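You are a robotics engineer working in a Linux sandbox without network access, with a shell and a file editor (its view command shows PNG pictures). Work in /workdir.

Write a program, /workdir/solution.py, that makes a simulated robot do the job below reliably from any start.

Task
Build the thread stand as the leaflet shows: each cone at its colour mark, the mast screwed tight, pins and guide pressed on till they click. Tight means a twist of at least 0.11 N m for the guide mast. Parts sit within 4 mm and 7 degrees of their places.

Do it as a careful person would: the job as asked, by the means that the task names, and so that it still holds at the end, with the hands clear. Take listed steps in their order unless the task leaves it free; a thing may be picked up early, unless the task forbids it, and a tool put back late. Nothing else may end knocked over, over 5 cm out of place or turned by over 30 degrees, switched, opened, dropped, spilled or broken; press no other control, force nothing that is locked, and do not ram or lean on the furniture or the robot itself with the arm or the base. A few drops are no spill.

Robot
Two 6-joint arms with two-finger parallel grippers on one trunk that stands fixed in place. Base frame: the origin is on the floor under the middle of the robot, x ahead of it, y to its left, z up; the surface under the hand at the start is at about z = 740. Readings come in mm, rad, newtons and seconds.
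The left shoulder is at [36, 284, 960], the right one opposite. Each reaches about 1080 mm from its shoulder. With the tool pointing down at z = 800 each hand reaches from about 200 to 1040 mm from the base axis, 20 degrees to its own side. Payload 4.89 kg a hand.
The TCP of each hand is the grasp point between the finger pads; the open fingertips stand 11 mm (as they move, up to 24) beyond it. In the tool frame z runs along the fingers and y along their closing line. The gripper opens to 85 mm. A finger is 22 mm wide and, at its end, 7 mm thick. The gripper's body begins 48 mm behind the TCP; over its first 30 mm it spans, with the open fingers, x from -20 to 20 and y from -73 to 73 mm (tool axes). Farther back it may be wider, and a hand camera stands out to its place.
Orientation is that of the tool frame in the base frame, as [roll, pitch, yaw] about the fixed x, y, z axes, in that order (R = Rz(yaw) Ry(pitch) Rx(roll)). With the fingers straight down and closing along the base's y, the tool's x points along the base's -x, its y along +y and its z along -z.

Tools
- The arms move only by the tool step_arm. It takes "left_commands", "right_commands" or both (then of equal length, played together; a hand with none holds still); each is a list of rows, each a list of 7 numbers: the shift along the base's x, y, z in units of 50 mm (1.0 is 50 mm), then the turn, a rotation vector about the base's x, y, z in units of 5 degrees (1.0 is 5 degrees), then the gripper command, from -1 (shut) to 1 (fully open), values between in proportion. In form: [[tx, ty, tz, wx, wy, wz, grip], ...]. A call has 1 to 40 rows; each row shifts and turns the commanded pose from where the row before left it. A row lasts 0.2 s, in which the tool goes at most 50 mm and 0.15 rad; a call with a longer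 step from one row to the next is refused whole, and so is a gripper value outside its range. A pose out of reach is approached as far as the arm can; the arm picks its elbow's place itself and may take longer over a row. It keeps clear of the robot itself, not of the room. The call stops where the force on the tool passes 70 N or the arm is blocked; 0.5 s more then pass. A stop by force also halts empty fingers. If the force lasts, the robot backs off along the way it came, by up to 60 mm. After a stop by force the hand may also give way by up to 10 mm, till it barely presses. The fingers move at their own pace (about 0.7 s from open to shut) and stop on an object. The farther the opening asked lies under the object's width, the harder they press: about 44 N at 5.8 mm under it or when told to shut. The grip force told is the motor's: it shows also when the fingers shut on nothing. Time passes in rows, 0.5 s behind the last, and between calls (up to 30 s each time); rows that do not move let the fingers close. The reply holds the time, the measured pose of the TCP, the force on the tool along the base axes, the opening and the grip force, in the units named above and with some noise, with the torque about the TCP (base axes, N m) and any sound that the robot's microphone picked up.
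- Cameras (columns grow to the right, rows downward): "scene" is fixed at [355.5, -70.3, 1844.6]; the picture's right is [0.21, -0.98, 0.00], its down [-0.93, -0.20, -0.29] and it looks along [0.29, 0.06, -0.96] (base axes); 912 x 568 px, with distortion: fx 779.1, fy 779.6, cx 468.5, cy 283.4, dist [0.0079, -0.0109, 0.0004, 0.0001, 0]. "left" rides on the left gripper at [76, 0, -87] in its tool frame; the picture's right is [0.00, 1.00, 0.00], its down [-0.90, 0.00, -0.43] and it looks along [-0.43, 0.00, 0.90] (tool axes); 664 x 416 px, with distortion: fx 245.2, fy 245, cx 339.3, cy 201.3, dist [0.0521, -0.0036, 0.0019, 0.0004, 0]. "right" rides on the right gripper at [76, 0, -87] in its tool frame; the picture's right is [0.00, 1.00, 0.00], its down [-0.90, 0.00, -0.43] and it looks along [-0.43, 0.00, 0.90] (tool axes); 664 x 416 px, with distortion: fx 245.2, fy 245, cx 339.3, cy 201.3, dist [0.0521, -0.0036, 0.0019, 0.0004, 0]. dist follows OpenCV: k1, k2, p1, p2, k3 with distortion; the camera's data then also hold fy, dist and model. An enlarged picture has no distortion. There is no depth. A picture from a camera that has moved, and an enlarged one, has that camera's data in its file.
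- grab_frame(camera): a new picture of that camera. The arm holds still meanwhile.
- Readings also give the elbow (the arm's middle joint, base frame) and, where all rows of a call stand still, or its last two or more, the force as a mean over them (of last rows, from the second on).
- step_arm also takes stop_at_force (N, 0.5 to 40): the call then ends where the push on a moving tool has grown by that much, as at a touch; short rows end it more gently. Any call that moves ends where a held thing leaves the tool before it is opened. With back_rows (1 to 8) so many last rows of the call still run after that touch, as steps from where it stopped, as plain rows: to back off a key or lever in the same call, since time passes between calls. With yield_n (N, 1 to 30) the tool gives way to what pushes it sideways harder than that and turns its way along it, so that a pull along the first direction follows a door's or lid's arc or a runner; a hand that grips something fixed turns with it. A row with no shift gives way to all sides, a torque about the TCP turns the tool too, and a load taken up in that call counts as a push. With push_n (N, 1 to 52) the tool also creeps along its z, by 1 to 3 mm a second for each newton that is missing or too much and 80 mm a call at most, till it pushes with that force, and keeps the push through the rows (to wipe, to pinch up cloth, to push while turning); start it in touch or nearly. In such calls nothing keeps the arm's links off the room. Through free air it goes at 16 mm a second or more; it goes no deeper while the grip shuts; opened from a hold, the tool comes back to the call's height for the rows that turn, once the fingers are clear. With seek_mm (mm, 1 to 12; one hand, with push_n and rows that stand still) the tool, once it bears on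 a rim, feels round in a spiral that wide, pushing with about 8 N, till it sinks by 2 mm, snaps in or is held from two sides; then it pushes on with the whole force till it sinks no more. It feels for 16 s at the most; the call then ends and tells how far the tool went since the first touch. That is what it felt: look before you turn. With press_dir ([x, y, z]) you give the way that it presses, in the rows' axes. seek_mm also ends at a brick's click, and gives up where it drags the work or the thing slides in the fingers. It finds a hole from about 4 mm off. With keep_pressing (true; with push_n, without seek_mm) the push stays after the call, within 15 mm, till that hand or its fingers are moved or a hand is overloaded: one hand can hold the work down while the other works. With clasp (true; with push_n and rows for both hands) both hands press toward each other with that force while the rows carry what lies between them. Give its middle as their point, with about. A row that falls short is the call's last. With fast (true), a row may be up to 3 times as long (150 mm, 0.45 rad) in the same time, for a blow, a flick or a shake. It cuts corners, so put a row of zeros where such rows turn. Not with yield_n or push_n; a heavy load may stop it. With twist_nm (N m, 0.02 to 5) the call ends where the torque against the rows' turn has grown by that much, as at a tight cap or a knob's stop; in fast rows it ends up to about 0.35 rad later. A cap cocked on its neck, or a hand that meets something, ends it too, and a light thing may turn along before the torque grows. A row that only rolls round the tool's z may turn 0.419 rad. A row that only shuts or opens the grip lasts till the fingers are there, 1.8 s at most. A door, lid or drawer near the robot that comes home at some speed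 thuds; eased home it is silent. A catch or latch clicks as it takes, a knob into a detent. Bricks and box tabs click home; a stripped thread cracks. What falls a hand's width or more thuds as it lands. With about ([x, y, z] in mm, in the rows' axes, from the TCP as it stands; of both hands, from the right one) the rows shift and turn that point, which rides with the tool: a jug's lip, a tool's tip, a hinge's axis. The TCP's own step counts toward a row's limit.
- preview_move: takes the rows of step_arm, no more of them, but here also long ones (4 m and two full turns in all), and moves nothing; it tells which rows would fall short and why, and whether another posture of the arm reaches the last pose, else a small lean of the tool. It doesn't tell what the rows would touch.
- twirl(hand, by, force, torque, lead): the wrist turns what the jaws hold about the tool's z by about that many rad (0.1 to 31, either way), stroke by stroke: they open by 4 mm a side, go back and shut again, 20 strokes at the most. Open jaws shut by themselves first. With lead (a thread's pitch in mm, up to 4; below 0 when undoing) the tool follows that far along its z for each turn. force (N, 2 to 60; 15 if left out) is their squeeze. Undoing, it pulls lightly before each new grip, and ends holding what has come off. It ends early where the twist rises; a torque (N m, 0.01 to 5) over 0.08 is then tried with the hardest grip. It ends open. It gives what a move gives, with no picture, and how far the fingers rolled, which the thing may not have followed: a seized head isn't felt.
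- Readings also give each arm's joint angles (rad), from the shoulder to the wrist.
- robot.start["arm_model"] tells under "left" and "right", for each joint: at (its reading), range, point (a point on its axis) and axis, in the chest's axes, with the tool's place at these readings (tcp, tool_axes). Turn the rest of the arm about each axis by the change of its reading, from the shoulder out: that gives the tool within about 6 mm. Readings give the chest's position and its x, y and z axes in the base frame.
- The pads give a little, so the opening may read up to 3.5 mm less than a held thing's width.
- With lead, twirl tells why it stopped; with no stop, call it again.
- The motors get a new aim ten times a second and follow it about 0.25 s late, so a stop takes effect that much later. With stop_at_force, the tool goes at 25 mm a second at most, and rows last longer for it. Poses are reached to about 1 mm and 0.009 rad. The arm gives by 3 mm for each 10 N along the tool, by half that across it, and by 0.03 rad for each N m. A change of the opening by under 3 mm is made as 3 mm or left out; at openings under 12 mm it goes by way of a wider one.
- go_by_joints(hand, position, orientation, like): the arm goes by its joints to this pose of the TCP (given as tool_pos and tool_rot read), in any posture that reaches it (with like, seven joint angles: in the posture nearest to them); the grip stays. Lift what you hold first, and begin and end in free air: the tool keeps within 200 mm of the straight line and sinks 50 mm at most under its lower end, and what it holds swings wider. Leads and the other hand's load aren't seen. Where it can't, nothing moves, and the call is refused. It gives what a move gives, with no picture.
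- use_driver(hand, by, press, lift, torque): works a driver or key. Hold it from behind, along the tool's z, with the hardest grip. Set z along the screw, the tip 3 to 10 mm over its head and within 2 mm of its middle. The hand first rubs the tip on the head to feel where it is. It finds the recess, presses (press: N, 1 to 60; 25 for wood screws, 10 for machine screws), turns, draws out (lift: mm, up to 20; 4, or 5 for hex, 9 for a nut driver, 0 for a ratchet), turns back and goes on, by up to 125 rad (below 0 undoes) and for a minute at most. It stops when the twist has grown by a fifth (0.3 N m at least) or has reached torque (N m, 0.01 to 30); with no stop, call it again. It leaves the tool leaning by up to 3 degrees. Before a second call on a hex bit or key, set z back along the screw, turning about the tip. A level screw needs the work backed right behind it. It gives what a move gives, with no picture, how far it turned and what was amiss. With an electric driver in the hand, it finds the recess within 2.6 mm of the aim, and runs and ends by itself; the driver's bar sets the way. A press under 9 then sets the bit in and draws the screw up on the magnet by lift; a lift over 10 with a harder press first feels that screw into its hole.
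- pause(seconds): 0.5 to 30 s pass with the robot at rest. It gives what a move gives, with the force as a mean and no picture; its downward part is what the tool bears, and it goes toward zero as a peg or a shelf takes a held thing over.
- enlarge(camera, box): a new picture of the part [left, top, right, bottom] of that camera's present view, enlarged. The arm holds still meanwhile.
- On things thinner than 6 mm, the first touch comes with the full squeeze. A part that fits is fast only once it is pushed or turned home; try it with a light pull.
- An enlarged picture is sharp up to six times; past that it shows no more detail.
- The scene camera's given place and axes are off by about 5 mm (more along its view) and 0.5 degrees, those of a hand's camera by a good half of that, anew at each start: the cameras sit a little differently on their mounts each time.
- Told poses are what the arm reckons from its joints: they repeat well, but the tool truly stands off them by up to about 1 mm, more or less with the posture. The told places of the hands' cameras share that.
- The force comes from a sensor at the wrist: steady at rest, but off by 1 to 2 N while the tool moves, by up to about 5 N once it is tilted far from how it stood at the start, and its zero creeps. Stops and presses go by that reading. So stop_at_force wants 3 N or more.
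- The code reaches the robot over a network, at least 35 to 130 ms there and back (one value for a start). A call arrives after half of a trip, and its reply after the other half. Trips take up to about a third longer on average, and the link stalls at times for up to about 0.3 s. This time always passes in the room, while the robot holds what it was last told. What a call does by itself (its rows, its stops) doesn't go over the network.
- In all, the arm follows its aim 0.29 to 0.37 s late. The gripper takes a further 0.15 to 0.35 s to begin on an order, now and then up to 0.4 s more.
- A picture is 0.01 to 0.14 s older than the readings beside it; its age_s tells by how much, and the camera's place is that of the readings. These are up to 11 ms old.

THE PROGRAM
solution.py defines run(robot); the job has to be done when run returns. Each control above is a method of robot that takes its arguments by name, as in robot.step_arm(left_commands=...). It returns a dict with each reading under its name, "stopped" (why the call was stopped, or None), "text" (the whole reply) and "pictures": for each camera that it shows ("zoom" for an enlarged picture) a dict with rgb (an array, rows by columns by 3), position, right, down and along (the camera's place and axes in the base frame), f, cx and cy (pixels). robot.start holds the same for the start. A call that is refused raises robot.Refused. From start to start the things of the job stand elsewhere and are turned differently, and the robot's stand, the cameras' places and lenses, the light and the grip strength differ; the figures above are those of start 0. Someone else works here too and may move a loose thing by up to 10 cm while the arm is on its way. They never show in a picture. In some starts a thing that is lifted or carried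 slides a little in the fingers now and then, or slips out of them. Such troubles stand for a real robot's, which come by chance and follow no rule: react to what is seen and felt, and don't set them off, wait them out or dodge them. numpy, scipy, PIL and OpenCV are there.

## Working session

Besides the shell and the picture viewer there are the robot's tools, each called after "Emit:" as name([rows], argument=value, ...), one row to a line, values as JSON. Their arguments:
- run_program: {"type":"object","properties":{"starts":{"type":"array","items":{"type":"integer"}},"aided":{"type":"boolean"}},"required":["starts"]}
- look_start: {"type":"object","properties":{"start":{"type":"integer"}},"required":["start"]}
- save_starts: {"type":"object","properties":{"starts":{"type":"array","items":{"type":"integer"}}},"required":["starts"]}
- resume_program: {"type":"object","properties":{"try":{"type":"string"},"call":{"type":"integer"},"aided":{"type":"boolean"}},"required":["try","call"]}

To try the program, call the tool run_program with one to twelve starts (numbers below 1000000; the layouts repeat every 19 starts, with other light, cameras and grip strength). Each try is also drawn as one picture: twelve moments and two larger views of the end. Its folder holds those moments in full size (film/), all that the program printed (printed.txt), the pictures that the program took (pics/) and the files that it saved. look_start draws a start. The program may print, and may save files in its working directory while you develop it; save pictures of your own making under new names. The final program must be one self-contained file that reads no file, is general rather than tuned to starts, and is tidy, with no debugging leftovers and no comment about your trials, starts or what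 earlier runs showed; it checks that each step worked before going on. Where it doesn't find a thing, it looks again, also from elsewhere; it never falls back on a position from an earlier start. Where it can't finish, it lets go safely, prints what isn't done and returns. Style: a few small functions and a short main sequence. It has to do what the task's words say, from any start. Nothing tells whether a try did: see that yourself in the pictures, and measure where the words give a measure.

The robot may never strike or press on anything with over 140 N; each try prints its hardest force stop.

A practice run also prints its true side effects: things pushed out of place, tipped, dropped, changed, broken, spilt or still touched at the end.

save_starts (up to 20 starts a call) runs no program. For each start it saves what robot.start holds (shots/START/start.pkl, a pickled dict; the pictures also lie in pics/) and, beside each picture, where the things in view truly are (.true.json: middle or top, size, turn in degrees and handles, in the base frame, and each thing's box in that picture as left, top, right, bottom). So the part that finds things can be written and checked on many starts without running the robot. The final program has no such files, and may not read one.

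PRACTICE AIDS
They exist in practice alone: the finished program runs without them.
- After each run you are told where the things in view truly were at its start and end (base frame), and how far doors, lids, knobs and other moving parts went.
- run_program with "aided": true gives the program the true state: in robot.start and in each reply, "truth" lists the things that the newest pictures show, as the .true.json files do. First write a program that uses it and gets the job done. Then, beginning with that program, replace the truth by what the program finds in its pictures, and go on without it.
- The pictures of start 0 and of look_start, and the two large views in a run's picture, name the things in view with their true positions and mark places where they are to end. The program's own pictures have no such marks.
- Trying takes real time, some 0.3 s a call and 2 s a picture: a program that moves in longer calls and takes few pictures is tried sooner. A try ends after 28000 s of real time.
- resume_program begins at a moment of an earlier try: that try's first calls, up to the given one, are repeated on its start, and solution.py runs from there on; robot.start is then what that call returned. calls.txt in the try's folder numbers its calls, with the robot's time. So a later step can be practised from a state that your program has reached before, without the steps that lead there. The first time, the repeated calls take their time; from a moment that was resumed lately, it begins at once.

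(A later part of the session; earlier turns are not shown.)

View /workdir/runs/019_start220/film.png

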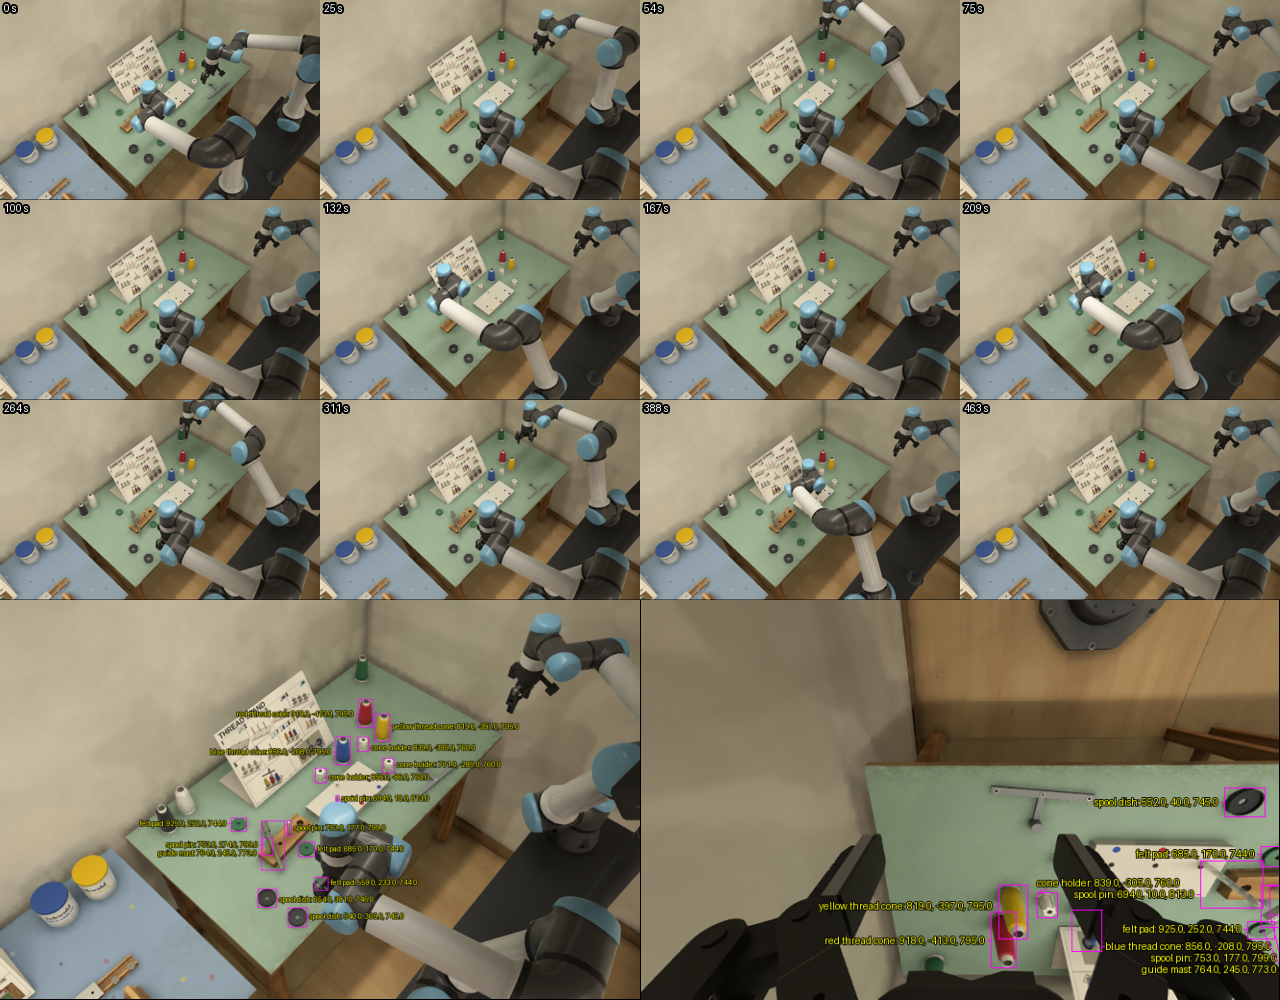

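```bash
cd /workdir; wc -l dev/p*.py solution.py; cat dev/p1_see.py
```

```text
    54 dev/p0_log.py
   513 dev/p1_see.py
   168 dev/p2_move.py
   778 dev/p3_job.py
  1513 solution.py
  3026 total
"""Builds the thread stand: pins, dishes, pads, holders, mast, cones and guide, in the leaflet's order.

Lengths are in mm and angles in degrees. A thing's place is the middle of its underside.
A hand's pose is (x, y, z, yaw, tilt, roll); with no tilt and roll the fingers point straight down.
"""
from contextlib import suppress
from dataclasses import dataclass, field, replace
from functools import cached_property
from itertools import product

import cv2
import numpy as np
from scipy.optimize import least_squares
from scipy.spatial.transform import Rotation

TABLE_Z, PLATE_Z = 740.0, 761.0
UP = np.array([0.0, 0.0, 1.0])
RANDOM = np.random.default_rng(0)


class Trouble(Exception):
    """A step did not work."""


def turn(yaw):
    return Rotation.from_euler("z", yaw, degrees=True)


def spun(points, yaws):
    """The points turned about z by each of the yaws: an array of yaws by points by 3."""
    angle = np.radians(yaws)[:, None]
    cos, sin, (x, y, z) = np.cos(angle), np.sin(angle), np.asarray(points, float).T
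    return np.stack([cos * x - sin * y, sin * x + cos * y, z + 0 * cos], -1)


def apart(a, b):
    """The level distance between two places."""
    return float(np.hypot(a[0] - b[0], a[1] - b[1]))


def wrapped(angle):
    return (angle + 180) % 360 - 180


@dataclass(eq=False)
class Thing:
    kind: str
    place: np.ndarray
    rot: Rotation = field(default_factory=Rotation.identity)
    score: float = 1.0
    colour: str = ""
    shown: tuple = (-1, 999)  # the heights between which its outline is looked for

    @property
    def length(self):
        return max(box[5] for box in BULK[self.kind])

    @property
    def radius(self):
        return max(box[4] for box in BULK[self.kind])

    @property
    def middle(self):
        return self.at(UP * self.length / 2)

    @property
    def lying(self):
        return bool(self.rot.apply(UP)[2] < 0.7)

    @property
    def yaw(self):
        """Where its x points, or its top if it lies."""
        x, y, _ = self.rot.apply(UP if self.lying else [1, 0, 0])
        return np.degrees(np.arctan2(y, x))

    @property
    def boxes(self):
        """The room that it takes, as rows (x, y, yaw, half length, half width, corner radius, top)."""
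        if self.lying:
            x, y, z = self.middle
            return [[x, y, self.yaw, self.length / 2 - self.radius / 2, 0, self.radius, z + self.radius]]
        return [[*self.at([x, y, 0])[:2], self.yaw, length, width, radius, self.place[2] + height]
                for x, y, length, width, radius, height in BULK[self.kind]]

    @property
    def top(self):
        return max(box[6] for box in self.boxes)

    @property
    def floor(self):
        """The height of the table or of the plate, whichever it rests on."""
        low = self.middle[2] - self.radius if self.lying else self.place[2]
        return PLATE_Z if low > TABLE_Z + 7 else TABLE_Z

    @property
    def astray(self):
        return self.lying or self.floor == PLATE_Z

    def lower(self, length):
        return replace(self, shown=(-1, length))

    def upper(self, length):
        return replace(self, shown=(self.length - length, 999))

    def at(self, points):
        return self.place + self.rot.apply(points)


# ---------------------------------------------------------------- what the things look like

MAT, FELT, WOOD, YELLOW, RED, BLUE, DARK, LIGHT, GLARE, OTHER, STRAY, UPRIGHT, ACROSS = (1 << bit for bit in range(13))
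TABLE, PALE, METAL, THREAD = MAT | GLARE, LIGHT | GLARE, DARK | LIGHT, YELLOW | RED | BLUE
GREY = DARK | PALE
SOLID = FELT | WOOD | THREAD | GREY | OTHER
COLOURS = {"yellow": YELLOW, "red": RED, "blue": BLUE}
HOLES = np.array([[0, 95, 21], [0, 0, 21], [0, -95, 21]], float)
MARKS = HOLES + [-43, 0, 0.3]
STUD = np.array([72, 0, 21], float)
RACK_PINS, RACK_MAST = [[-75, 0, 6], [-27, 0, 6], [21, 0, 6]], [75, 0, 6]


def grid(xs, ys, zs):
    return np.array(list(product(xs, ys, zs)), float)


def ring(radii, z, count=12):
    return spun(grid(radii, [0], [z]), np.arange(count) * 360 / count).reshape(-1, 3)


def around(points, radius):
    return (np.asarray(points)[:, None] + ring([radius], 0, 4)).reshape(-1, 3)


def lying_pattern(length, radius, colours):
    along, beyond = np.linspace(-0.42, 0.42, 9) * length, length / 2 + 8 + 0.6 * radius
    return ([(grid([0], [0], [radius]), colours)],
            [(grid(along[::8], [0], [radius]), colours), (grid(along, [-0.4 * radius, 0.4 * radius], [radius]), colours),
             (np.r_[grid(along[::2], [-1.2 * radius - 8, 1.2 * radius + 8], [radius]),
                    grid([-beyond, beyond], [-3, 0, 3], [radius])], TABLE)],
            np.arange(-90, 90, 3))


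def standing_pattern(length, radius):
    heights = np.linspace(0.3, 0.93, 8) * length
    return ([(grid([radius - 2], [0], [length]), ACROSS), (grid([0], [-radius, radius], heights), UPRIGHT)], [], [])


# Each kind is a list of tests (points, colours they should show). The first list is laid out with x pointing
# away from the camera, the second is tried at each of the yaws.
PATTERNS = {
    "dish": ([(grid([0], [17], [5]), DARK), (ring([35, 40], 5), TABLE), (ring([14, 20, 26], 7), DARK)], [], []),
    "pad": ([(grid([0], [16], [8]), FELT), (ring([12, 17, 22], 8), FELT), (ring([31, 36], 4), TABLE)], [], []),
    "holder": ([(grid([0], [0], [40]), GREY), (grid([-16, 0, 16], [-28, 28], [20]), TABLE), (ring([11], 40), PALE),
                (ring([3], 40, 6), DARK), (np.r_[grid([-28], [-9, 9], [0]), grid([26], [-9, 9], [40])], TABLE),
                (np.r_[grid([-19], [-6, 6], [2]), grid([0], [-17, 17], [4, 16])], SOLID)], [], []),
    "cone": ([(grid([0], [0], [110]), GREY), (grid([0], [-19, 19], [20, 45, 70, 90]), THREAD),
              (ring([4, 9], 110, 8), GREY), (grid([-22], [-8, 0, 8], [14]), THREAD),
              (np.r_[grid([0], [-35, 35], [10, 50, 90]), grid([-36], [-10, 10], [0])], TABLE | FELT | WOOD | GREY)],
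             [], []),
    "guide": ([(grid([0], [0], [26]), GREY), (ring([24], 13), TABLE), (ring([9], 26, 8), GREY)],
              [(grid([-45], [0], [8]), METAL), (grid([-71], [-60, 60], [8]), METAL),
               (grid([-75, -67], [-80, -60, -30, 30, 60, 80], [8]), METAL),
               (grid([-86, -56], [-100, -70, -40, 40, 70, 100], [6]), TABLE)],
              np.arange(-180, 180, 3)),
    "rack": ([(grid([0], [20], [26]), WOOD), (ring([27], 26), WOOD | PALE)],
             [(grid([98], [0], [26]), WOOD), (grid([-98, 98], [-26, 0, 26], [26]), WOOD),
              (grid([-116, 116], [-20, 0, 20], [13]), TABLE | GREY), (grid([-50, 0, 50], [-26, 26], [26]), WOOD),
              (grid([-90, -30, 30, 90], [-46, 46], [13]), TABLE | GREY)],
             np.arange(-180, 0, 2)),
    "plate": ([(grid([0], [0], [21]), GREY), (ring([24], 21, 6), PALE), (ring([43], 21, 24), PALE | THREAD)],
              [(MARKS[1:2], THREAD), (around(MARKS, 3), THREAD), (around(HOLES, 2), DARK),
               (np.r_[around(HOLES, 13), grid([30, 80], [-125, -50, 50, 125], [21])], PALE)],
              np.arange(-20, 21, 2)),
    "leaflet": ([(grid([6], [0], [8]), GREY), (ring([14], 0, 8), TABLE | GREY), (grid([-12], [-4, 4], [0]), TABLE)],
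                [(grid([6], np.arange(-200, 201, 40), [8]), GREY), (grid([-7], np.arange(-200, 201, 40), [0]), TABLE),
                 (grid([6], [-222, 222], [4]), TABLE), (grid([6], [-200, 200], [8]), GREY)],
                np.arange(-20, 21, 1)),
    "standing pin": standing_pattern(105, 6), "standing mast": standing_pattern(190, 7),
    "lying pin": lying_pattern(105, 6, STRAY), "lying mast": lying_pattern(190, 8, STRAY),
    "lying cone": lying_pattern(90, 24, THREAD),
    "lying holder": ([(grid([0], [0], [18]), STRAY), (ring([7, 14], 18), STRAY), (ring([10], 18), GREY),
                      (ring([36], 18), TABLE)], [], []),
}

# How a part lies on its side: the lean of its axis, the height of its middle, and where along it to take it.
LYING = {"pin": (90, 6, 62), "mast": (91.5, 9, 90), "cone": (94.5, 24.5, 70), "holder": (96, 18, 23)}

# Edges: level circles (x, y, z, radius, side), where side 1 shows only toward the camera and -1 only away from it,
# and the flanks of round shafts (low z, its radius, high z, its radius).
OUTLINES = {
    "hole": ([(0, 0, 0, 6.2, 0)], []),
    "mark": ([(0, 0, 0, 7.8, 0)], []),
    "stud": ([(0, 0, 8, 3.2, 0), (0, 0, 0, 4, 1)], []),
    "pin": ([(0, 0, 105, 4, 0), (0, 0, 0, 5.5, 1)], [(2, 6, 98, 6)]),
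    "mast": ([(0, 0, 190, 5.4, 0), (0, 0, 188, 7, 0), (0, 0, 0.5, 11, 1), (0, 0, 38, 11, 1), (0, 0, 40, 7, 1)],
             [(2, 11.2, 36, 11.2), (44, 7, 186, 7)]),
    "dish": ([(0, 0, 9.6, 29, 0), (0, 0, 9.6, 27, 0), (0, 0, 0.4, 29, 1), (0, 0, 0.4, 6.9, -1), (0, 0, 3.3, 6.9, 1)], []),
    "pad": ([(0, 0, 7.2, 25.2, 0), (0, 0, 0.8, 25.2, 1), (0, 0, 0.8, 6.9, -1), (0, 0, 7.2, 6.9, 0)], []),
    "holder": ([(0, 0, 40, 6.75, 0), (0, 0, 40, 14.1, 0), (0, 0, 0, 21.7, 1), (0, 0, 3, 21.7, 1)], []),
    "cone": ([(0, 0, 110, 11, 0), (0, 0, 110, 13, -1), (0, 0, 100, 14.2, 1), (0, 0, 99.5, 19.8, 0),
              (0, 0, 10, 28, 1)], [(15, 29, 92, 22.5)]),
    "guide": ([(0, 0, 26.3, 12.9, 0), (0, 0, 4, 12.9, 1), *((-71.2, y, 10.2, 3.2, 0) for y in (-94.8, 0, 94.8))], []),
    "lying pin": ([(0, 0, 105, 4, 1), (0, 0, 0, 5.5, 1)], [(0.3, 6, 4, 6), (6, 6, 99, 6), (100.9, 5.9, 104.7, 4.1)]),
    "lying mast": ([(0, 0, 190, 5.4, 1), (0, 0, 0, 11, 1)], [(2, 11, 36, 11), (44, 7, 115, 7), (115, 7, 186, 7)]),
    "lying holder": ([(0, 0, 40, 15, 1), (0, 0, 0, 21.7, 1)], [(3, 21, 39, 15.5)]),
    "lying cone": ([(0, 0, 110, 13, 1), (0, 0, 0, 28, 1), (0, 0, 10, 28, 1), (0, 0, 99.5, 19.8, 1)],
                   [(15, 29, 92, 22.5), (101, 14, 109, 13)]),
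}

# The room that a thing takes: boxes with rounded corners (x, y, half length, half width, corner radius, height).
BULK = {
    "pin": [(0, 0, 0, 0, 6, 105)], "mast": [(0, 0, 0, 0, 7, 190), (0, 0, 0, 0, 11, 40)],
    "dish": [(0, 0, 0, 0, 29, 10)], "pad": [(0, 0, 0, 0, 26, 8)], "holder": [(0, 0, 0, 0, 22, 40)],
    "cone": [(0, 0, 0, 0, 29, 60), (0, 0, 0, 0, 24, 110)],
    "guide": [(0, 0, 0, 0, 13, 26), (-35, 0, 35, 7, 0, 12), (-71, 0, 9, 105, 0, 12)],
    "rack": [(0, 0, 93, 23, 12, 26)],
    "top": [(18.5, 0, 73.5, 140, 0, 21)],
    "rim": [(-55, 0, 0, 140, 0, 21), (92, 0, 0, 140, 0, 21), (18.5, -140, 73.5, 0, 0, 21), (18.5, 140, 73.5, 0, 0, 21)],
    "leaflet": [(120 + z / 2, 0, 120, 212, 0, z + 28) for z in range(0, 280, 28)],
    # The plate is fixed to the table, so it also tells where the walls are and the strip of stores along the back one.
    "plate": [(18.5, 0, 73.5, 140, 0, 21), (72, 0, 0, 0, 4, 29), (665, 0, 300, 900, 0, 110),
              (760, 0, 300, 900, 0, 2000), (0, -925, 1500, 300, 0, 2000)],
}


# ---------------------------------------------------------------- seeing

def fingertip(opening):
    """How far the fingertips stand beyond the TCP."""
    return np.interp(opening, [0, 30, 50, 60, 70, 85], [24, 23.8, 21.3, 19.1, 16.5, 11.3])


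class View:
    """A hand camera's picture. mount corrects the camera's told pose: its shift and turn, then the arm's shift."""

    def __init__(self, picture, tool_place, tool_rot, opening, mount):
        self.picture, self.tool_place, self.tool_rot, self.opening = picture, tool_place, tool_rot, opening
        self.told = Rotation.from_matrix([picture["right"], picture["down"], picture["along"]]).as_matrix()
        self.focal = np.array([picture["f"], picture.get("fy", picture["f"])])
        self.centre = np.array([picture["cx"], picture["cy"]])
        self.lens = np.array(picture.get("dist", np.zeros(5)), float)
        self.size = np.array(picture["rgb"].shape[1::-1])
        self.remount(mount)

    def remount(self, mount):
        self.place = self.picture["position"] + mount[:3] @ self.told + mount[6:9]
        self.axes = Rotation.from_rotvec(mount[3:6], degrees=True).as_matrix() @ self.told
        return self

    def pixels(self, points):
        local = (points - self.place) @ self.axes.T
        x, y = (np.clip(local[..., i] / np.maximum(local[..., 2], 1e-3), -2, 2) for i in (0, 1))
        (k1, k2, p1, p2, k3), r2 = self.lens, x * x + y * y
        gain = 1 + r2 * (k1 + r2 * (k2 + r2 * k3))
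        bent = [x * gain + 2 * p1 * x * y + p2 * (r2 + 2 * x * x), y * gain + 2 * p2 * x * y + p1 * (r2 + 2 * y * y)]
        return np.stack(bent, -1) * self.focal + self.centre

    def behind_hand(self, points, margin=0.0):
        """Whether the fingers or the palm hide these points."""
        to_tool = self.tool_rot.as_matrix()
        eye, ray = (self.place - self.tool_place) @ to_tool, (points - self.place) @ to_tool
        hidden = np.zeros(points.shape[:-1], bool)
        for x, end, gap in [(x, fingertip(self.opening), self.opening / 2) for x in (11, 0, -11)] + [(20, -58, -9)]:
            share = (x - eye[0]) / np.minimum(ray[..., 0], -1e-6)
            y, z = eye[1] + share * ray[..., 1], eye[2] + share * ray[..., 2]
            hidden |= (share < 1) & (z < end + margin) & (abs(y) > gap - margin)
        return hidden

    def shows(self, points):
        pixels = self.pixels(points)
        return ((pixels > 2) & (pixels < self.size - 3)).all(-1) & ~self.behind_hand(points, 2.5)

    @cached_property
    def logs(self):
        return np.log(cv2.GaussianBlur(np.float32(self.picture["rgb"]), (0, 0), 0.8) + 8)

    @cached_property
    def paint(self):
        """Each pixel's colour class, judged against the table's own colour; 0 where the hand is in the way."""
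        slopes = (np.dstack(np.meshgrid(*map(np.arange, self.size))) - self.centre) / self.focal
        slopes /= 1 + self.lens[0] * 0.85 * (slopes ** 2).sum(-1, keepdims=True)
        seen = ~self.behind_hand(self.place + 1000 * (slopes @ self.axes[:2] + self.axes[2]), 5)
        red, light, blue = self.logs[..., 0] - self.logs[..., 1], self.logs[..., 1], self.logs[..., 2] - self.logs[..., 1]
        green = -np.maximum(red, blue)
        glare = (light > np.log(255)) & (green > 0.04)
        table = seen & (green > 0.7 * np.percentile(green[seen], 85))
        red, blue = red - np.median(red[table]), blue - np.median(blue[table])
        table = seen & (abs(red) < 0.06) & (abs(blue) < 0.06)
        sums = [cv2.blur(np.float32(image), (121, 121)) for image in (light * table, table)]
        light = light - (sums[0] + 0.02 * np.median(light[table])) / (sums[1] + 0.02)
        grey = (red + blue > 0.1) & (red > 0.03) & (red < 0.36) & (blue > -0.06) & (blue < 0.36)
        rules = [((red > 0.6) & (blue > -0.15), RED), ((blue < -0.25) & (red > 0) & (red < -0.7 * blue), YELLOW),
                 ((red > 0.2) & (blue < -0.08), WOOD), ((blue > 0.36) & (red < 0.1), BLUE),
                 ((red < -0.17) & (blue < 0.05), FELT), (light < -0.9, DARK), (grey & glare, GLARE),
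                 (grey, DARK * (light < -0.1) + LIGHT * (light > -0.4)), ((abs(red) < 0.17) & (abs(blue) < 0.17), MAT)]
        paint = np.select(*zip(*rules), OTHER)
        behind_pins = cv2.morphologyEx(np.uint8(paint == WOOD), cv2.MORPH_CLOSE, np.ones((25, 25), np.uint8))
        return np.pad((paint | WOOD * behind_pins) * seen, 1).astype(np.uint16)

    def cover(self, things):
        """The pixels of the paint that these things cover."""
        covered = np.zeros(self.paint.shape, np.uint8)
        for thing in things:
            for x, y, length, width, radius, height in BULK[thing.kind]:
                corners = grid([x - length, x + length], [y - width, y + width], [0, height])
                pixels = self.pixels(thing.at((corners[:, None] + ring([radius + 2], 0)).reshape(-1, 3)))
                cv2.fillConvexPoly(covered, cv2.convexHull(np.int32(pixels + 1.5)), 1)
        return covered > 0

    def hide(self, things):
        self.paint = self.paint * ~self.cover(things)

    def mark_strays(self, plate, known, kind):
        """Paints the bare plate as table too and what is neither as STRAY, adds the edges that are UPRIGHT or run
        ACROSS those, and hides the known things but for flat ones that a part of this kind may lie on."""
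        flat = [thing for thing in known if thing.kind in ("dish", "pad") and thing.kind != kind]
        detail = abs(self.logs - cv2.GaussianBlur(self.logs, (0, 0), 1.6)).mean(-1)
        plain = cv2.morphologyEx(np.uint8(detail < 0.012 + 2.5 * np.median(detail)), cv2.MORPH_OPEN, np.ones((7, 7)))
        on_top = (np.pad(plain, 1) > 0) & (self.paint & PALE > 0) & self.cover([replace(plate, kind="top")])
        colours = self.paint | np.where(on_top | (self.paint & MAT > 0), GLARE, STRAY) | GLARE * self.cover(flat)
        colours *= ~self.cover([replace(plate, kind="rim"), *(thing for thing in known if thing not in flat)])
        upward = (np.dstack(np.meshgrid(*map(np.arange, self.size))) - self.pixels(self.place - UP)) @ [1, 1j]
        along = np.pad(-(self.edges[1] @ [1, -1j] * np.exp(2j * np.angle(upward))).real, 1)
        edges = np.select([along > 0.25, along < -0.25], [UPRIGHT, ACROSS], OTHER)
        edges *= ~self.cover([thing for thing in known if thing.top > PLATE_Z + 10])
        self.paint = (self.paint > 0) * (colours | edges)

    def paint_at(self, points):
        pixels = np.clip(self.pixels(points) + 1.5, 0, self.size + 1).astype(int)
        return self.paint[pixels[..., 1], pixels[..., 0]]

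    @cached_property
    def edges(self):
        """Edge strength with its doubled direction, from widely to finely blurred."""
        logs = cv2.GaussianBlur(self.logs, (0, 0), 1.0)
        dx, dy = cv2.Sobel(logs, cv2.CV_32F, 1, 0), cv2.Sobel(logs, cv2.CV_32F, 0, 1)
        doubled = np.dstack([(dx * dx - dy * dy).sum(-1), 2 * (dx * dy).sum(-1)])
        size = np.sqrt(np.linalg.norm(doubled, axis=-1, keepdims=True)) + 1e-6
        doubled /= size * (size + 4 * np.median(size))
        return {blur: cv2.GaussianBlur(doubled, (0, 0), blur) * np.float32(np.hypot(1, blur / 3)) for blur in (8, 4, 2, 1)}


def sift(view, tests, places, yaws, scores):
    """Multiplies the scores by the share of each test that holds, and keeps the poses that still may be right."""
    for points, colours in tests:
        paint = view.paint_at(places[:, None] + spun(points, yaws))
        seen = (paint > 0).sum(1)
        scores = scores * (paint & colours > 0).sum(1) / np.maximum(seen, 0.8 * len(points))
        good = scores > 0.3
        places, yaws, scores = places[good], yaws[good], scores[good]
    return places, yaws, scores


def find(view, kind, area, floor=TABLE_Z):
    """The things of this kind that rest at the floor's height within area (x0, x1, y0, y1), the best match first."""
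    facing, turned, tried = PATTERNS[kind]
    places = np.stack(np.meshgrid(np.arange(*area[:2], 3.0), np.arange(*area[2:], 3.0), floor), -1).reshape(-1, 3)
    away = (places - view.place).T
    near = np.hypot(*away[:2]) < -1.4 * away[2]
    places, yaws, scores = sift(view, facing, places[near], np.degrees(np.arctan2(away[1], away[0]))[near], 1.0)
    if turned:
        places, yaws, scores = sift(view, turned, places.repeat(len(tried), 0), np.tile(tried, len(places)),
                                    scores.repeat(len(tried)))
    things = []
    while len(scores):
        best = scores.argmax()
        distance, swing = np.linalg.norm(places - places[best], axis=1), wrapped(yaws - yaws[best])
        peak = (distance < 15) & (scores > 0.9 * scores[best]) & ((abs(swing) < 15) | (not turned))
        yaw = yaws[best] + swing[peak].mean() if turned else 0
        things.append(Thing(kind, places[peak].mean(0), turn(yaw), scores[best]))
        places, yaws, scores = places[distance > 45], yaws[distance > 45], scores[distance > 45]
    return things


def colour_at(views, points):
    paint = np.array([view.paint_at(points) for view in views])
    return max(COLOURS, key=lambda name: np.count_nonzero(paint & COLOURS[name]))


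def colour_of(view, thing):
    return colour_at([view], thing.at(ring([17], 60))) if thing.kind == "cone" else ""


def outline(thing, eye):
    """Points on the edges that a thing shows to an eye, and the edges' directions there, in the thing's axes."""
    (circles, flanks), eye = OUTLINES["lying " * thing.lying + thing.kind], thing.rot.inv().apply(eye - thing.place)
    points, directions = [], []
    for x, y, z, radius, side in circles:
        out = ring([1], 0, 36)
        rim = [x, y, z] + radius * out
        shown = side * ((eye - rim) * out).sum(1) >= 0
        points.append(rim[shown])
        directions.append(np.cross(UP, out)[shown])
    for low, low_radius, high, high_radius in flanks:
        reach = np.hypot(*eye[:2])
        for sign in (-1, 1) if reach > 1.5 * low_radius else ():
            out = turn(sign * np.degrees(np.arccos(low_radius / reach))).apply([eye[0] / reach, eye[1] / reach, 0])
            points.append(np.linspace(out * low_radius + UP * low, out * high_radius + UP * high, 24))
            directions.append(np.gradient(points[-1], axis=0))
    points, directions = np.concatenate(points), np.concatenate(directions)
    wanted = (points[:, 2] > thing.shown[0]) & (points[:, 2] < thing.shown[1])
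    return points[wanted], directions[wanted]


def edge_meter(view, changed, change, scale):
    """A function that tells how well a thing's outline, after changes near this one, lies on the view's edges."""
    now = changed(change)
    points, directions = (array * scale for array in outline(now, view.place))
    shown = view.shows(now.at(points))
    points, directions = np.r_[points[:1], points[shown]], np.r_[directions[:1], directions[shown]]
    pixels = view.pixels(now.at(points))
    along = (view.pixels(now.at(points + 0.1 * directions)) - pixels) @ [1, 1j]
    across = -along ** 2 / (abs(along) ** 2 + 1e-12)
    slopes = np.array([view.pixels(changed(change + step).at(points)) - pixels for step in 0.01 * np.eye(6)]) / 0.01

    def meter(changes, blur):
        moved = np.float32(pixels + np.tensordot(changes - change, slopes, 1))
        found = cv2.remap(view.edges[blur], moved, None, cv2.INTER_LINEAR)
        return found[..., 0] * across.real + found[..., 1] * across.imag
    return meter


def fit(views, thing, spread, axes=Rotation.identity(), pivot=0.0, scale=1.0):
    """The thing with its outline laid on the views' edges. spread says how far it may be shifted along and turned
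    about the axes; it turns about the point at the height pivot."""
    middle, spread = thing.at(UP * pivot), np.array(spread, float)

    def changed(change):
        rot = Rotation.from_rotvec(axes.apply(change[3:] * spread[3:]), degrees=True) * thing.rot
        return replace(thing, place=middle + axes.apply(change[:3] * spread[:3]) - rot.apply(UP * pivot), rot=rot)

    def search(blurs):
        best, cover, least = np.zeros(6), np.eye(6), 20
        for blur in blurs:
            meters = [edge_meter(view, changed, best, scale) for view in views]
            for count in (4000 if blur == blurs[0] else 250, 250, 250, 250):
                changes = np.r_[[best], RANDOM.multivariate_normal(best, cover, count).clip(-3, 3) * (spread > 0)]
                found = np.hstack([meter(changes, blur) for meter in meters])
                least = max(least, found.shape[1])
                scores = found.sum(1) / least - 0.004 * (changes ** 2).sum(1)
                elite = changes[np.argsort(-scores)[:20]]
                best, cover = elite[0], 0.25 * cover + (elite - elite[0]).T @ (elite - elite[0]) / 20
        return replace(changed(best), score=float(scores.max()))

    fitted = max(map(search, [(8, 4, 2, 1), (4, 2, 1), (2, 1)]), key=lambda found: found.score)
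    log_fit(views, thing, fitted, scale)  #DBG
    return fitted


def laid(thing, spot, heading):
    """The thing on its side, with its middle over the spot and its top toward the heading."""
    lean, height, _ = LYING[thing.kind]
    rot = Rotation.from_euler("ZY", [heading, lean], degrees=True)
    return replace(thing, place=spot + UP * height - rot.apply(UP * thing.length / 2), rot=rot, shown=(-1, 999))


def fit_posture(views, thing):
    """The part as it fits the view best, standing or lying and whichever way its top points."""
    spot, fits = np.r_[thing.middle[:2], thing.floor], []
    if not thing.lying or thing.kind == "holder":
        standing = replace(thing, place=spot, rot=turn(thing.yaw))
        fits.append(fit(views, standing, [7, 7, 0, 0, 0, 2.5 * (thing.kind == "guide")]))
    if thing.lying or thing.kind == "holder":
        for heading in thing.yaw + np.arange(0, 360, 30 if thing.kind == "holder" else 180):
            spread = [10 if thing.length > 50 else 4, 4, 3, 0, 2.5, 300 / thing.length]
            fits.append(fit(views, laid(thing, spot, heading), spread, turn(heading), thing.length / 2))
    log("   postures", sorted(round(seen.score, 2) for seen in fits)[::-1][:3])  #DBG
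    best = max(fits, key=lambda seen: seen.score)
    return laid(best, np.r_[best.middle[:2], thing.floor], best.yaw) if best.lying else best


def on_plate(plate, place, margin):
    return (abs(plate.rot.inv().apply(place - plate.at([18.5, 0, 0]))[:2]) < np.add([73.5, 140], margin)).all()


def rests_right(plate, thing):
    return on_plate(plate, thing.middle, 0) == (thing.floor == PLATE_Z)


def strays(view, kind, plate):
    """The likeliest few matches for a part of this kind, standing or lying, on the table or on the plate."""
    (x, y, _), things = plate.place, []
    areas = {TABLE_Z: (x - 215, x + 365, y - 605, y + 605), PLATE_Z: (x - 65, x + 102, y - 150, y + 150)}
    for name, (floor, area) in product([name for name in PATTERNS if name.endswith(kind)], areas.items()):
        matches = [replace(match, kind=kind) for match in find(view, name, area, floor)]
        matches = [laid(match, match.place, match.yaw) if "lying" in name else match for match in matches]
        things += [match for match in matches if rests_right(plate, match)][:2]
    return things


def calibrate(views, plate):
    """The camera's mount (see View) and the plate's yaw that make the views agree on the plate's holes and marks."""
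    sightings = []
    for view in views:
        seen = (find(view, "plate", np.repeat(plate.place[:2], 2) + [-21, 21, -21, 21]) + [plate])[0]
        for kind, point in [("hole", hole) for hole in HOLES] + [("mark", mark) for mark in MARKS]:
            if view.shows(around([seen.at(point)], 14)).all():
                circle = fit([view], Thing(kind, seen.at(point)), [2.5, 2.5, 0, 0, 0, 0])
                if circle.score > 0.35:
                    sightings.append((view, point, view.pixels(circle.place)))

    def misses(unknown):
        for view in views:
            view.remount(unknown[:9])
        placed = Thing("plate", plate.place, turn(unknown[9]))
        return np.r_[np.ravel([view.pixels(placed.at(point)) - pixel for view, point, pixel in sightings]),
                     unknown * 0.15 / [3, 3, 3, 0.5, 0.5, 0.5, 8, 8, 1, 5]]

    if len(sightings) < 12:
        raise Trouble("too little of the base plate shows")
    solved = least_squares(misses, np.zeros(10), loss="cauchy", f_scale=0.3)
    log("calib", len(sightings), solved.x, np.percentile(abs(solved.fun), [50, 90]).round(2).tolist())  #DBG
    return solved.x[:9], solved.x[9]
```

```bash
cd /workdir; cat dev/p2_move.py dev/p0_log.py
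```

```text
# ---------------------------------------------------------------- moving

DOWN = Rotation.from_euler("y", 180, degrees=True)
HAND_CAMERA = np.array([76, 0, -87])


def rotation(poses):
    return Rotation.from_euler("ZYX", np.asarray(poses)[..., 3:] * [1, -1, 1], degrees=True) * DOWN


def raised(poses, height):
    return np.asarray(poses, float) + [0, 0, height, 0, 0, 0]


def waypoints(start, corners, step, swing):
    """The poses along straight legs, at most step mm and swing degrees apart; each corner comes twice."""
    poses = [start]
    for corner in corners:
        change = corner - poses[-1]
        if abs(change).max() > 1e-6:
            count = int(np.ceil(max(np.linalg.norm(change[:3]) / step, abs(change[3:]).sum() / swing)))
            poses += list(np.linspace(poses[-1], corner, count + 1)[len(poses) == 1:])
    return np.array(poses)


def hand_balls(opening):
    """Balls (x, y, z, radius) that fill the hand, in the tool's axes."""
    tip, half = fingertip(opening), opening / 2
    groups = [(grid([-6, 6], [-half - 4, half + 4], [tip - 6, tip - 18, tip - 30]), 6.5),
              (grid([0], [-half - 16, half + 16], [tip - 50]), 16), (grid([0], [-half - 10, -20, 20, half + 10], [-68]), 21),
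              (grid([0], [-22, 22], [-92]), 23), (grid([0], [0], [-132, -180]), 41), (grid([81], [0], [-99]), 22),
              (grid([48], [0], [-115]), 17), (grid([-42], [-12, 12], [-95, -112]), 16)]
    return np.array([[*point, radius] for points, radius in groups for point in points])


def clearance(centres, radii, blocks):
    """For each row of balls, the least gap to the blocks and (fingers aside) to the table."""
    x, y, yaw, length, width, radius, top = np.float32(blocks).T
    cos, sin = np.cos(np.radians(yaw)), np.sin(np.radians(yaw))
    dx, dy, above = (np.float32(centres[..., i, None]) - middle for i, middle in enumerate((x, y, top)))
    beside = np.hypot(np.maximum(abs(dx * cos + dy * sin) - length, 0),
                      np.maximum(abs(dy * cos - dx * sin) - width, 0)) - radius
    gaps = np.where((beside > 0) & (above > 0), np.hypot(beside, above), np.maximum(beside, above)).min(-1)
    return (np.where(np.greater(radii, 10), np.minimum(gaps, centres[..., 2] - TABLE_Z), gaps) - radii).min(-1)


class Arm:
    """One arm with its hand and camera. held is the thing in its jaws, in the tool's axes."""

    def __init__(self, robot, side):
        self.robot, self.side, self.sign = robot, side, 1 if side == "left" else -1
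        self.reply, self.mount, self.held = robot.start, np.zeros(9), None
        self.base = np.add(robot.start["chest position"], robot.start["arm_model"][side]["point"][0])
        self.jaws, self.idle_force = 85.0, 0.0

    def reading(self, name):
        return np.array(self.reply[f"{self.side}_{name}"])

    @property
    def rot(self):
        return Rotation.from_euler("xyz", self.reading("tool_rot"))

    @property
    def place(self):
        return self.reading("tool_pos") + self.mount[6:]

    @property
    def pose(self):
        yaw, pitch, roll = (self.rot * DOWN).as_euler("ZYX", degrees=True)
        joints = np.degrees(self.reading("joint angles"))
        wound = self.sign * (joints[6] - joints[0])
        return np.r_[self.place, wound + wrapped(yaw - wound), -pitch, roll]

    @property
    def push(self):
        """How hard the hand presses down, in newtons."""
        return self.reading("ft_force")[2] - self.idle_force

    @property
    def load(self):
        """The held thing in the base frame."""
        return replace(self.held, place=self.place + self.rot.apply(self.held.place), rot=self.rot * self.held.rot)

    @load.setter
    def load(self, thing):
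        self.held = Thing(thing.kind, self.rot.inv().apply(thing.place - self.place), self.rot.inv() * thing.rot,
                          colour=thing.colour)

    def links(self, poses):
        """Points along the wrist and the forearm at these poses, and whether each pose is within reach."""
        along = rotation(poses).apply(UP)
        wrist = poses[:, :3] - 242 * along
        away = (wrist - self.base)[:, :2] @ [1, 1j]
        pan = np.angle(away) + self.sign * np.arcsin(134 / np.maximum(abs(away), 134))
        out = np.c_[np.cos(pan), np.sin(pan), 0 * pan]
        across = np.cross(UP, out)
        onward = np.cross(along, across)
        knee = wrist - 100 * onward / np.linalg.norm(onward, axis=1, keepdims=True)
        forearm = knee + self.sign * 134 * across
        stretch = ((forearm - self.base) * out).sum(1) + 1j * (forearm - self.base)[:, 2]
        rise = np.angle(stretch) + np.arccos(np.clip((425 ** 2 + abs(stretch) ** 2 - 392 ** 2) / (850 * abs(stretch)), -1, 1))
        elbow = self.base + 425 * (np.cos(rise)[:, None] * out + np.sin(rise)[:, None] * UP)
        reached = (abs(stretch) < 809) & (abs(stretch) > 230) & (abs(poses[:, 3] - np.degrees(pan)) < 167)
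        points = [wrist, knee, (knee + forearm) / 2, *np.linspace(forearm, elbow, 5)]
        return np.stack(points, 1), reached

    def room(self, poses, blocks, opening=None, loaded=False):
        """The least gap between the arm (with its load, if loaded) and the blocks at each pose; -100 out of reach."""
        poses = np.atleast_2d(poses)
        balls = hand_balls(self.jaws if opening is None else opening)
        if loaded and self.held:
            skin = [[x + dx * (length + radius), y + dy * (width + radius), z]
                    for x, y, length, width, radius, height in BULK[self.held.kind]
                    for dx, dy in ((1, 0), (-1, 0), (0, 1), (0, -1), (0, 0.5), (0, -0.5)) for z in (0, height / 2, height)]
            balls = np.r_[balls, np.c_[self.held.at(skin), np.full(len(skin), 2)]]
        links, reached = self.links(poses)
        hand = poses[:, None, :3] + balls[:, :3] @ rotation(poses).as_matrix().transpose(0, 2, 1)
        gaps = np.full(len(poses), -100.0)
        gaps[reached] = clearance(np.hstack([hand, links])[reached], np.r_[balls[:, 3], [54] * links.shape[1]], blocks)
        return gaps

    def play(self, steps, **options):
        """Runs steps (shift in mm, turn in degrees) and returns how many were left when the call stopped, and why."""
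        rows = [[*(step[:3] / 50), *(step[3:] / 5), self.jaws / 42.5 - 1] for step in np.array(steps, float)]
        if drop_hook(self, rows, options): return self.reply["stopped"]  #DBG
        self.reply = self.robot.step_arm(**{self.side + "_commands": np.array(rows).tolist()}, **options)
        log_reply(self, steps, options)  #DBG
        return self.reply["stopped"]

    def follow(self, corners, step=45, **options):
        """Goes through these poses; returns why it stopped short, if it did."""
        poses = waypoints(self.pose, corners, step, 8)
        turns = rotation(poses)
        steps = np.c_[np.diff(poses[:, :3], axis=0), (turns[1:] * turns[:-1].inv()).as_rotvec(degrees=True)] \
            if len(poses) > 1 else []
        for first in range(0, len(steps), 40):
            if self.play(steps[first:first + 40], **options):
                return self.reply["stopped"]

    def shift(self, by, step=45, **options):
        count = max(1, int(np.ceil(np.linalg.norm(by) / step)))
        return self.play([[*(np.array(by) / count), 0, 0, 0]] * count, **options)

    def grip(self, opening):
        self.jaws = opening
        self.play(np.zeros((3, 6)))

    def view(self, picture):
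        return View(picture, self.place, self.rot, float(self.reading("opening")), self.mount)

    def look(self):
        return self.view(self.robot.grab_frame(camera=self.side)["pictures"][self.side])

    def zoom(self, thing, margin=8):
        """An enlarged view of the thing's outline and a margin (mm) round it."""
        start = self.robot.start
        then = Rotation.from_euler("xyz", start[self.side + "_tool_rot"])
        lens = View(start["pictures"][self.side], None, None, None, self.mount * ([1] * 6 + [0] * 3))
        points = around(thing.at(outline(thing, self.place + self.rot.apply(HAND_CAMERA))[0]), margin)
        pixels = lens.pixels(start[self.side + "_tool_pos"] + (then * self.rot.inv()).apply(points - self.place))
        low, high = np.clip([pixels.min(0), pixels.max(0)], 0, lens.size)
        size = lens.size * np.clip(((high - low) / lens.size).max(), 1 / 6, 1)
        corner = np.clip((low + high - size) / 2, 0, lens.size - size)
        reply = self.robot.enlarge(camera=self.side, box=np.int32(np.r_[corner, corner + size]).tolist())
        log_truth(reply, thing) if thing.shown[1] > 900 else None  #DBG
        return self.view(reply["pictures"]["zoom"])


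# DBG-BEGIN
import time as _time
np.set_printoptions(suppress=True, precision=1, linewidth=200, floatmode="fixed")
_L = {"f": None, "bench": None, "notes": []}
def _fmt(a):
    import re
    return re.sub(r"np\.float\d\d|array|, dtype=\w+", "", " ".join(str(x) for x in a)).replace("  ", " ").replace("[ ", "[")
def log_start(bench):
    _L["f"] = open("log.txt", "w"); _L["bench"] = bench
def log(*a):
    t = max(arm.reply["time_s"] for arm in _L["bench"].arms) if _L["bench"] else 0
    line = f"{t:6.1f} " + _fmt(a)
    if _L["f"]: _L["f"].write(line + "\n"); _L["f"].flush()
    else: print(line)
    if isinstance(a[0], str) and a[0] == "TROUBLE": _L["notes"].append(line)
def log_reply(arm, steps, options):
    r = arm.reply
    if r.get("heard") or (r["stopped"] and "stop_at_force" not in options):
        log("   reply", arm.side, r.get("heard"), r["stopped"], arm.pose, arm.reading("ft_force"), arm.reading("opening"), arm.reading("grip_force"))
_NAMES = {"pin": "spool pin", "dish": "spool dish", "pad": "felt pad", "holder": "cone holder", "cone": "thread cone", "mast": "guide mast", "guide": "thread guide"}
def log_truth(reply, thing):
    import os
    c = [t for t in reply.get("truth") or [] if _NAMES.get(thing.kind, "?") in t["name"]]
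    if c:
        mid = thing.middle
        t = min(c, key=lambda t: np.linalg.norm(t["centre"] - mid))
        log("   truth", thing.kind, t["centre"] - mid + _L["bench"].arms[0].mount[6:], "tilt", t["tilt"], "yaw", t["yaw"])
def log_fit(views, thing, fitted, scale):
    import pickle
    if thing.kind == "mark" or "fy" in views[0].picture: return
    _L["n"] = n = _L.get("n", 0) + 1
    _L.setdefault("fits", []).append(dict(n=n, t=max(arm.reply["time_s"] for arm in _L["bench"].arms), scale=scale,
        views=[(v.picture["position"], v.picture["f"], v.picture["cx"], v.picture["cy"], v.place, v.axes, v.tool_place, v.tool_rot.as_quat(), v.opening) for v in views],
        things=[(t.kind, t.place.copy(), t.rot.as_quat(), t.score, t.shown) for t in (thing, fitted)]))
    pickle.dump(_L["fits"], open("fits.pkl", "wb"))
def drop_hook(arm, rows, options):
    """practice only: opens the jaws part way along a carry"""
    d = _L.get("drop")
    while d and sum(t.kind == d[0][0] for t in _L["bench"].fitted) >= COUNTS[d[0][0]]: d.pop(0)
    if not d or not arm.held or options or len(rows) < 3 or np.abs(np.array(rows)[:, :2]).sum() < 1.0 or arm.held.kind != d[0][0]: return None
    if sum(t.kind == d[0][0] for t in _L["bench"].fitted) < d[0][2] or arm.load.lying or arm.pose[4] > 33: return None
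    k = max(1, min(len(rows) - 1, int(len(rows) * d.pop(0)[1])))
    g = (PARTS[arm.held.kind].width + 14) / 42.5 - 1
    rows = [r[:6] + [r[6] if i < k - 1 else g] for i, r in enumerate(rows[:k + 3])]
    arm.reply = arm.robot.step_arm(**{arm.side + "_commands": np.array(rows).tolist()})
    log("DROPPED", arm.held.kind, arm.load.place, arm.reply.get("heard"))
    arm.reply["stopped"] = "left the tool"
    return True
def log_end():
    log("END cpu", round(_time.process_time()))
    print("\n".join(_L["notes"][:8]))
# DBG-END
```

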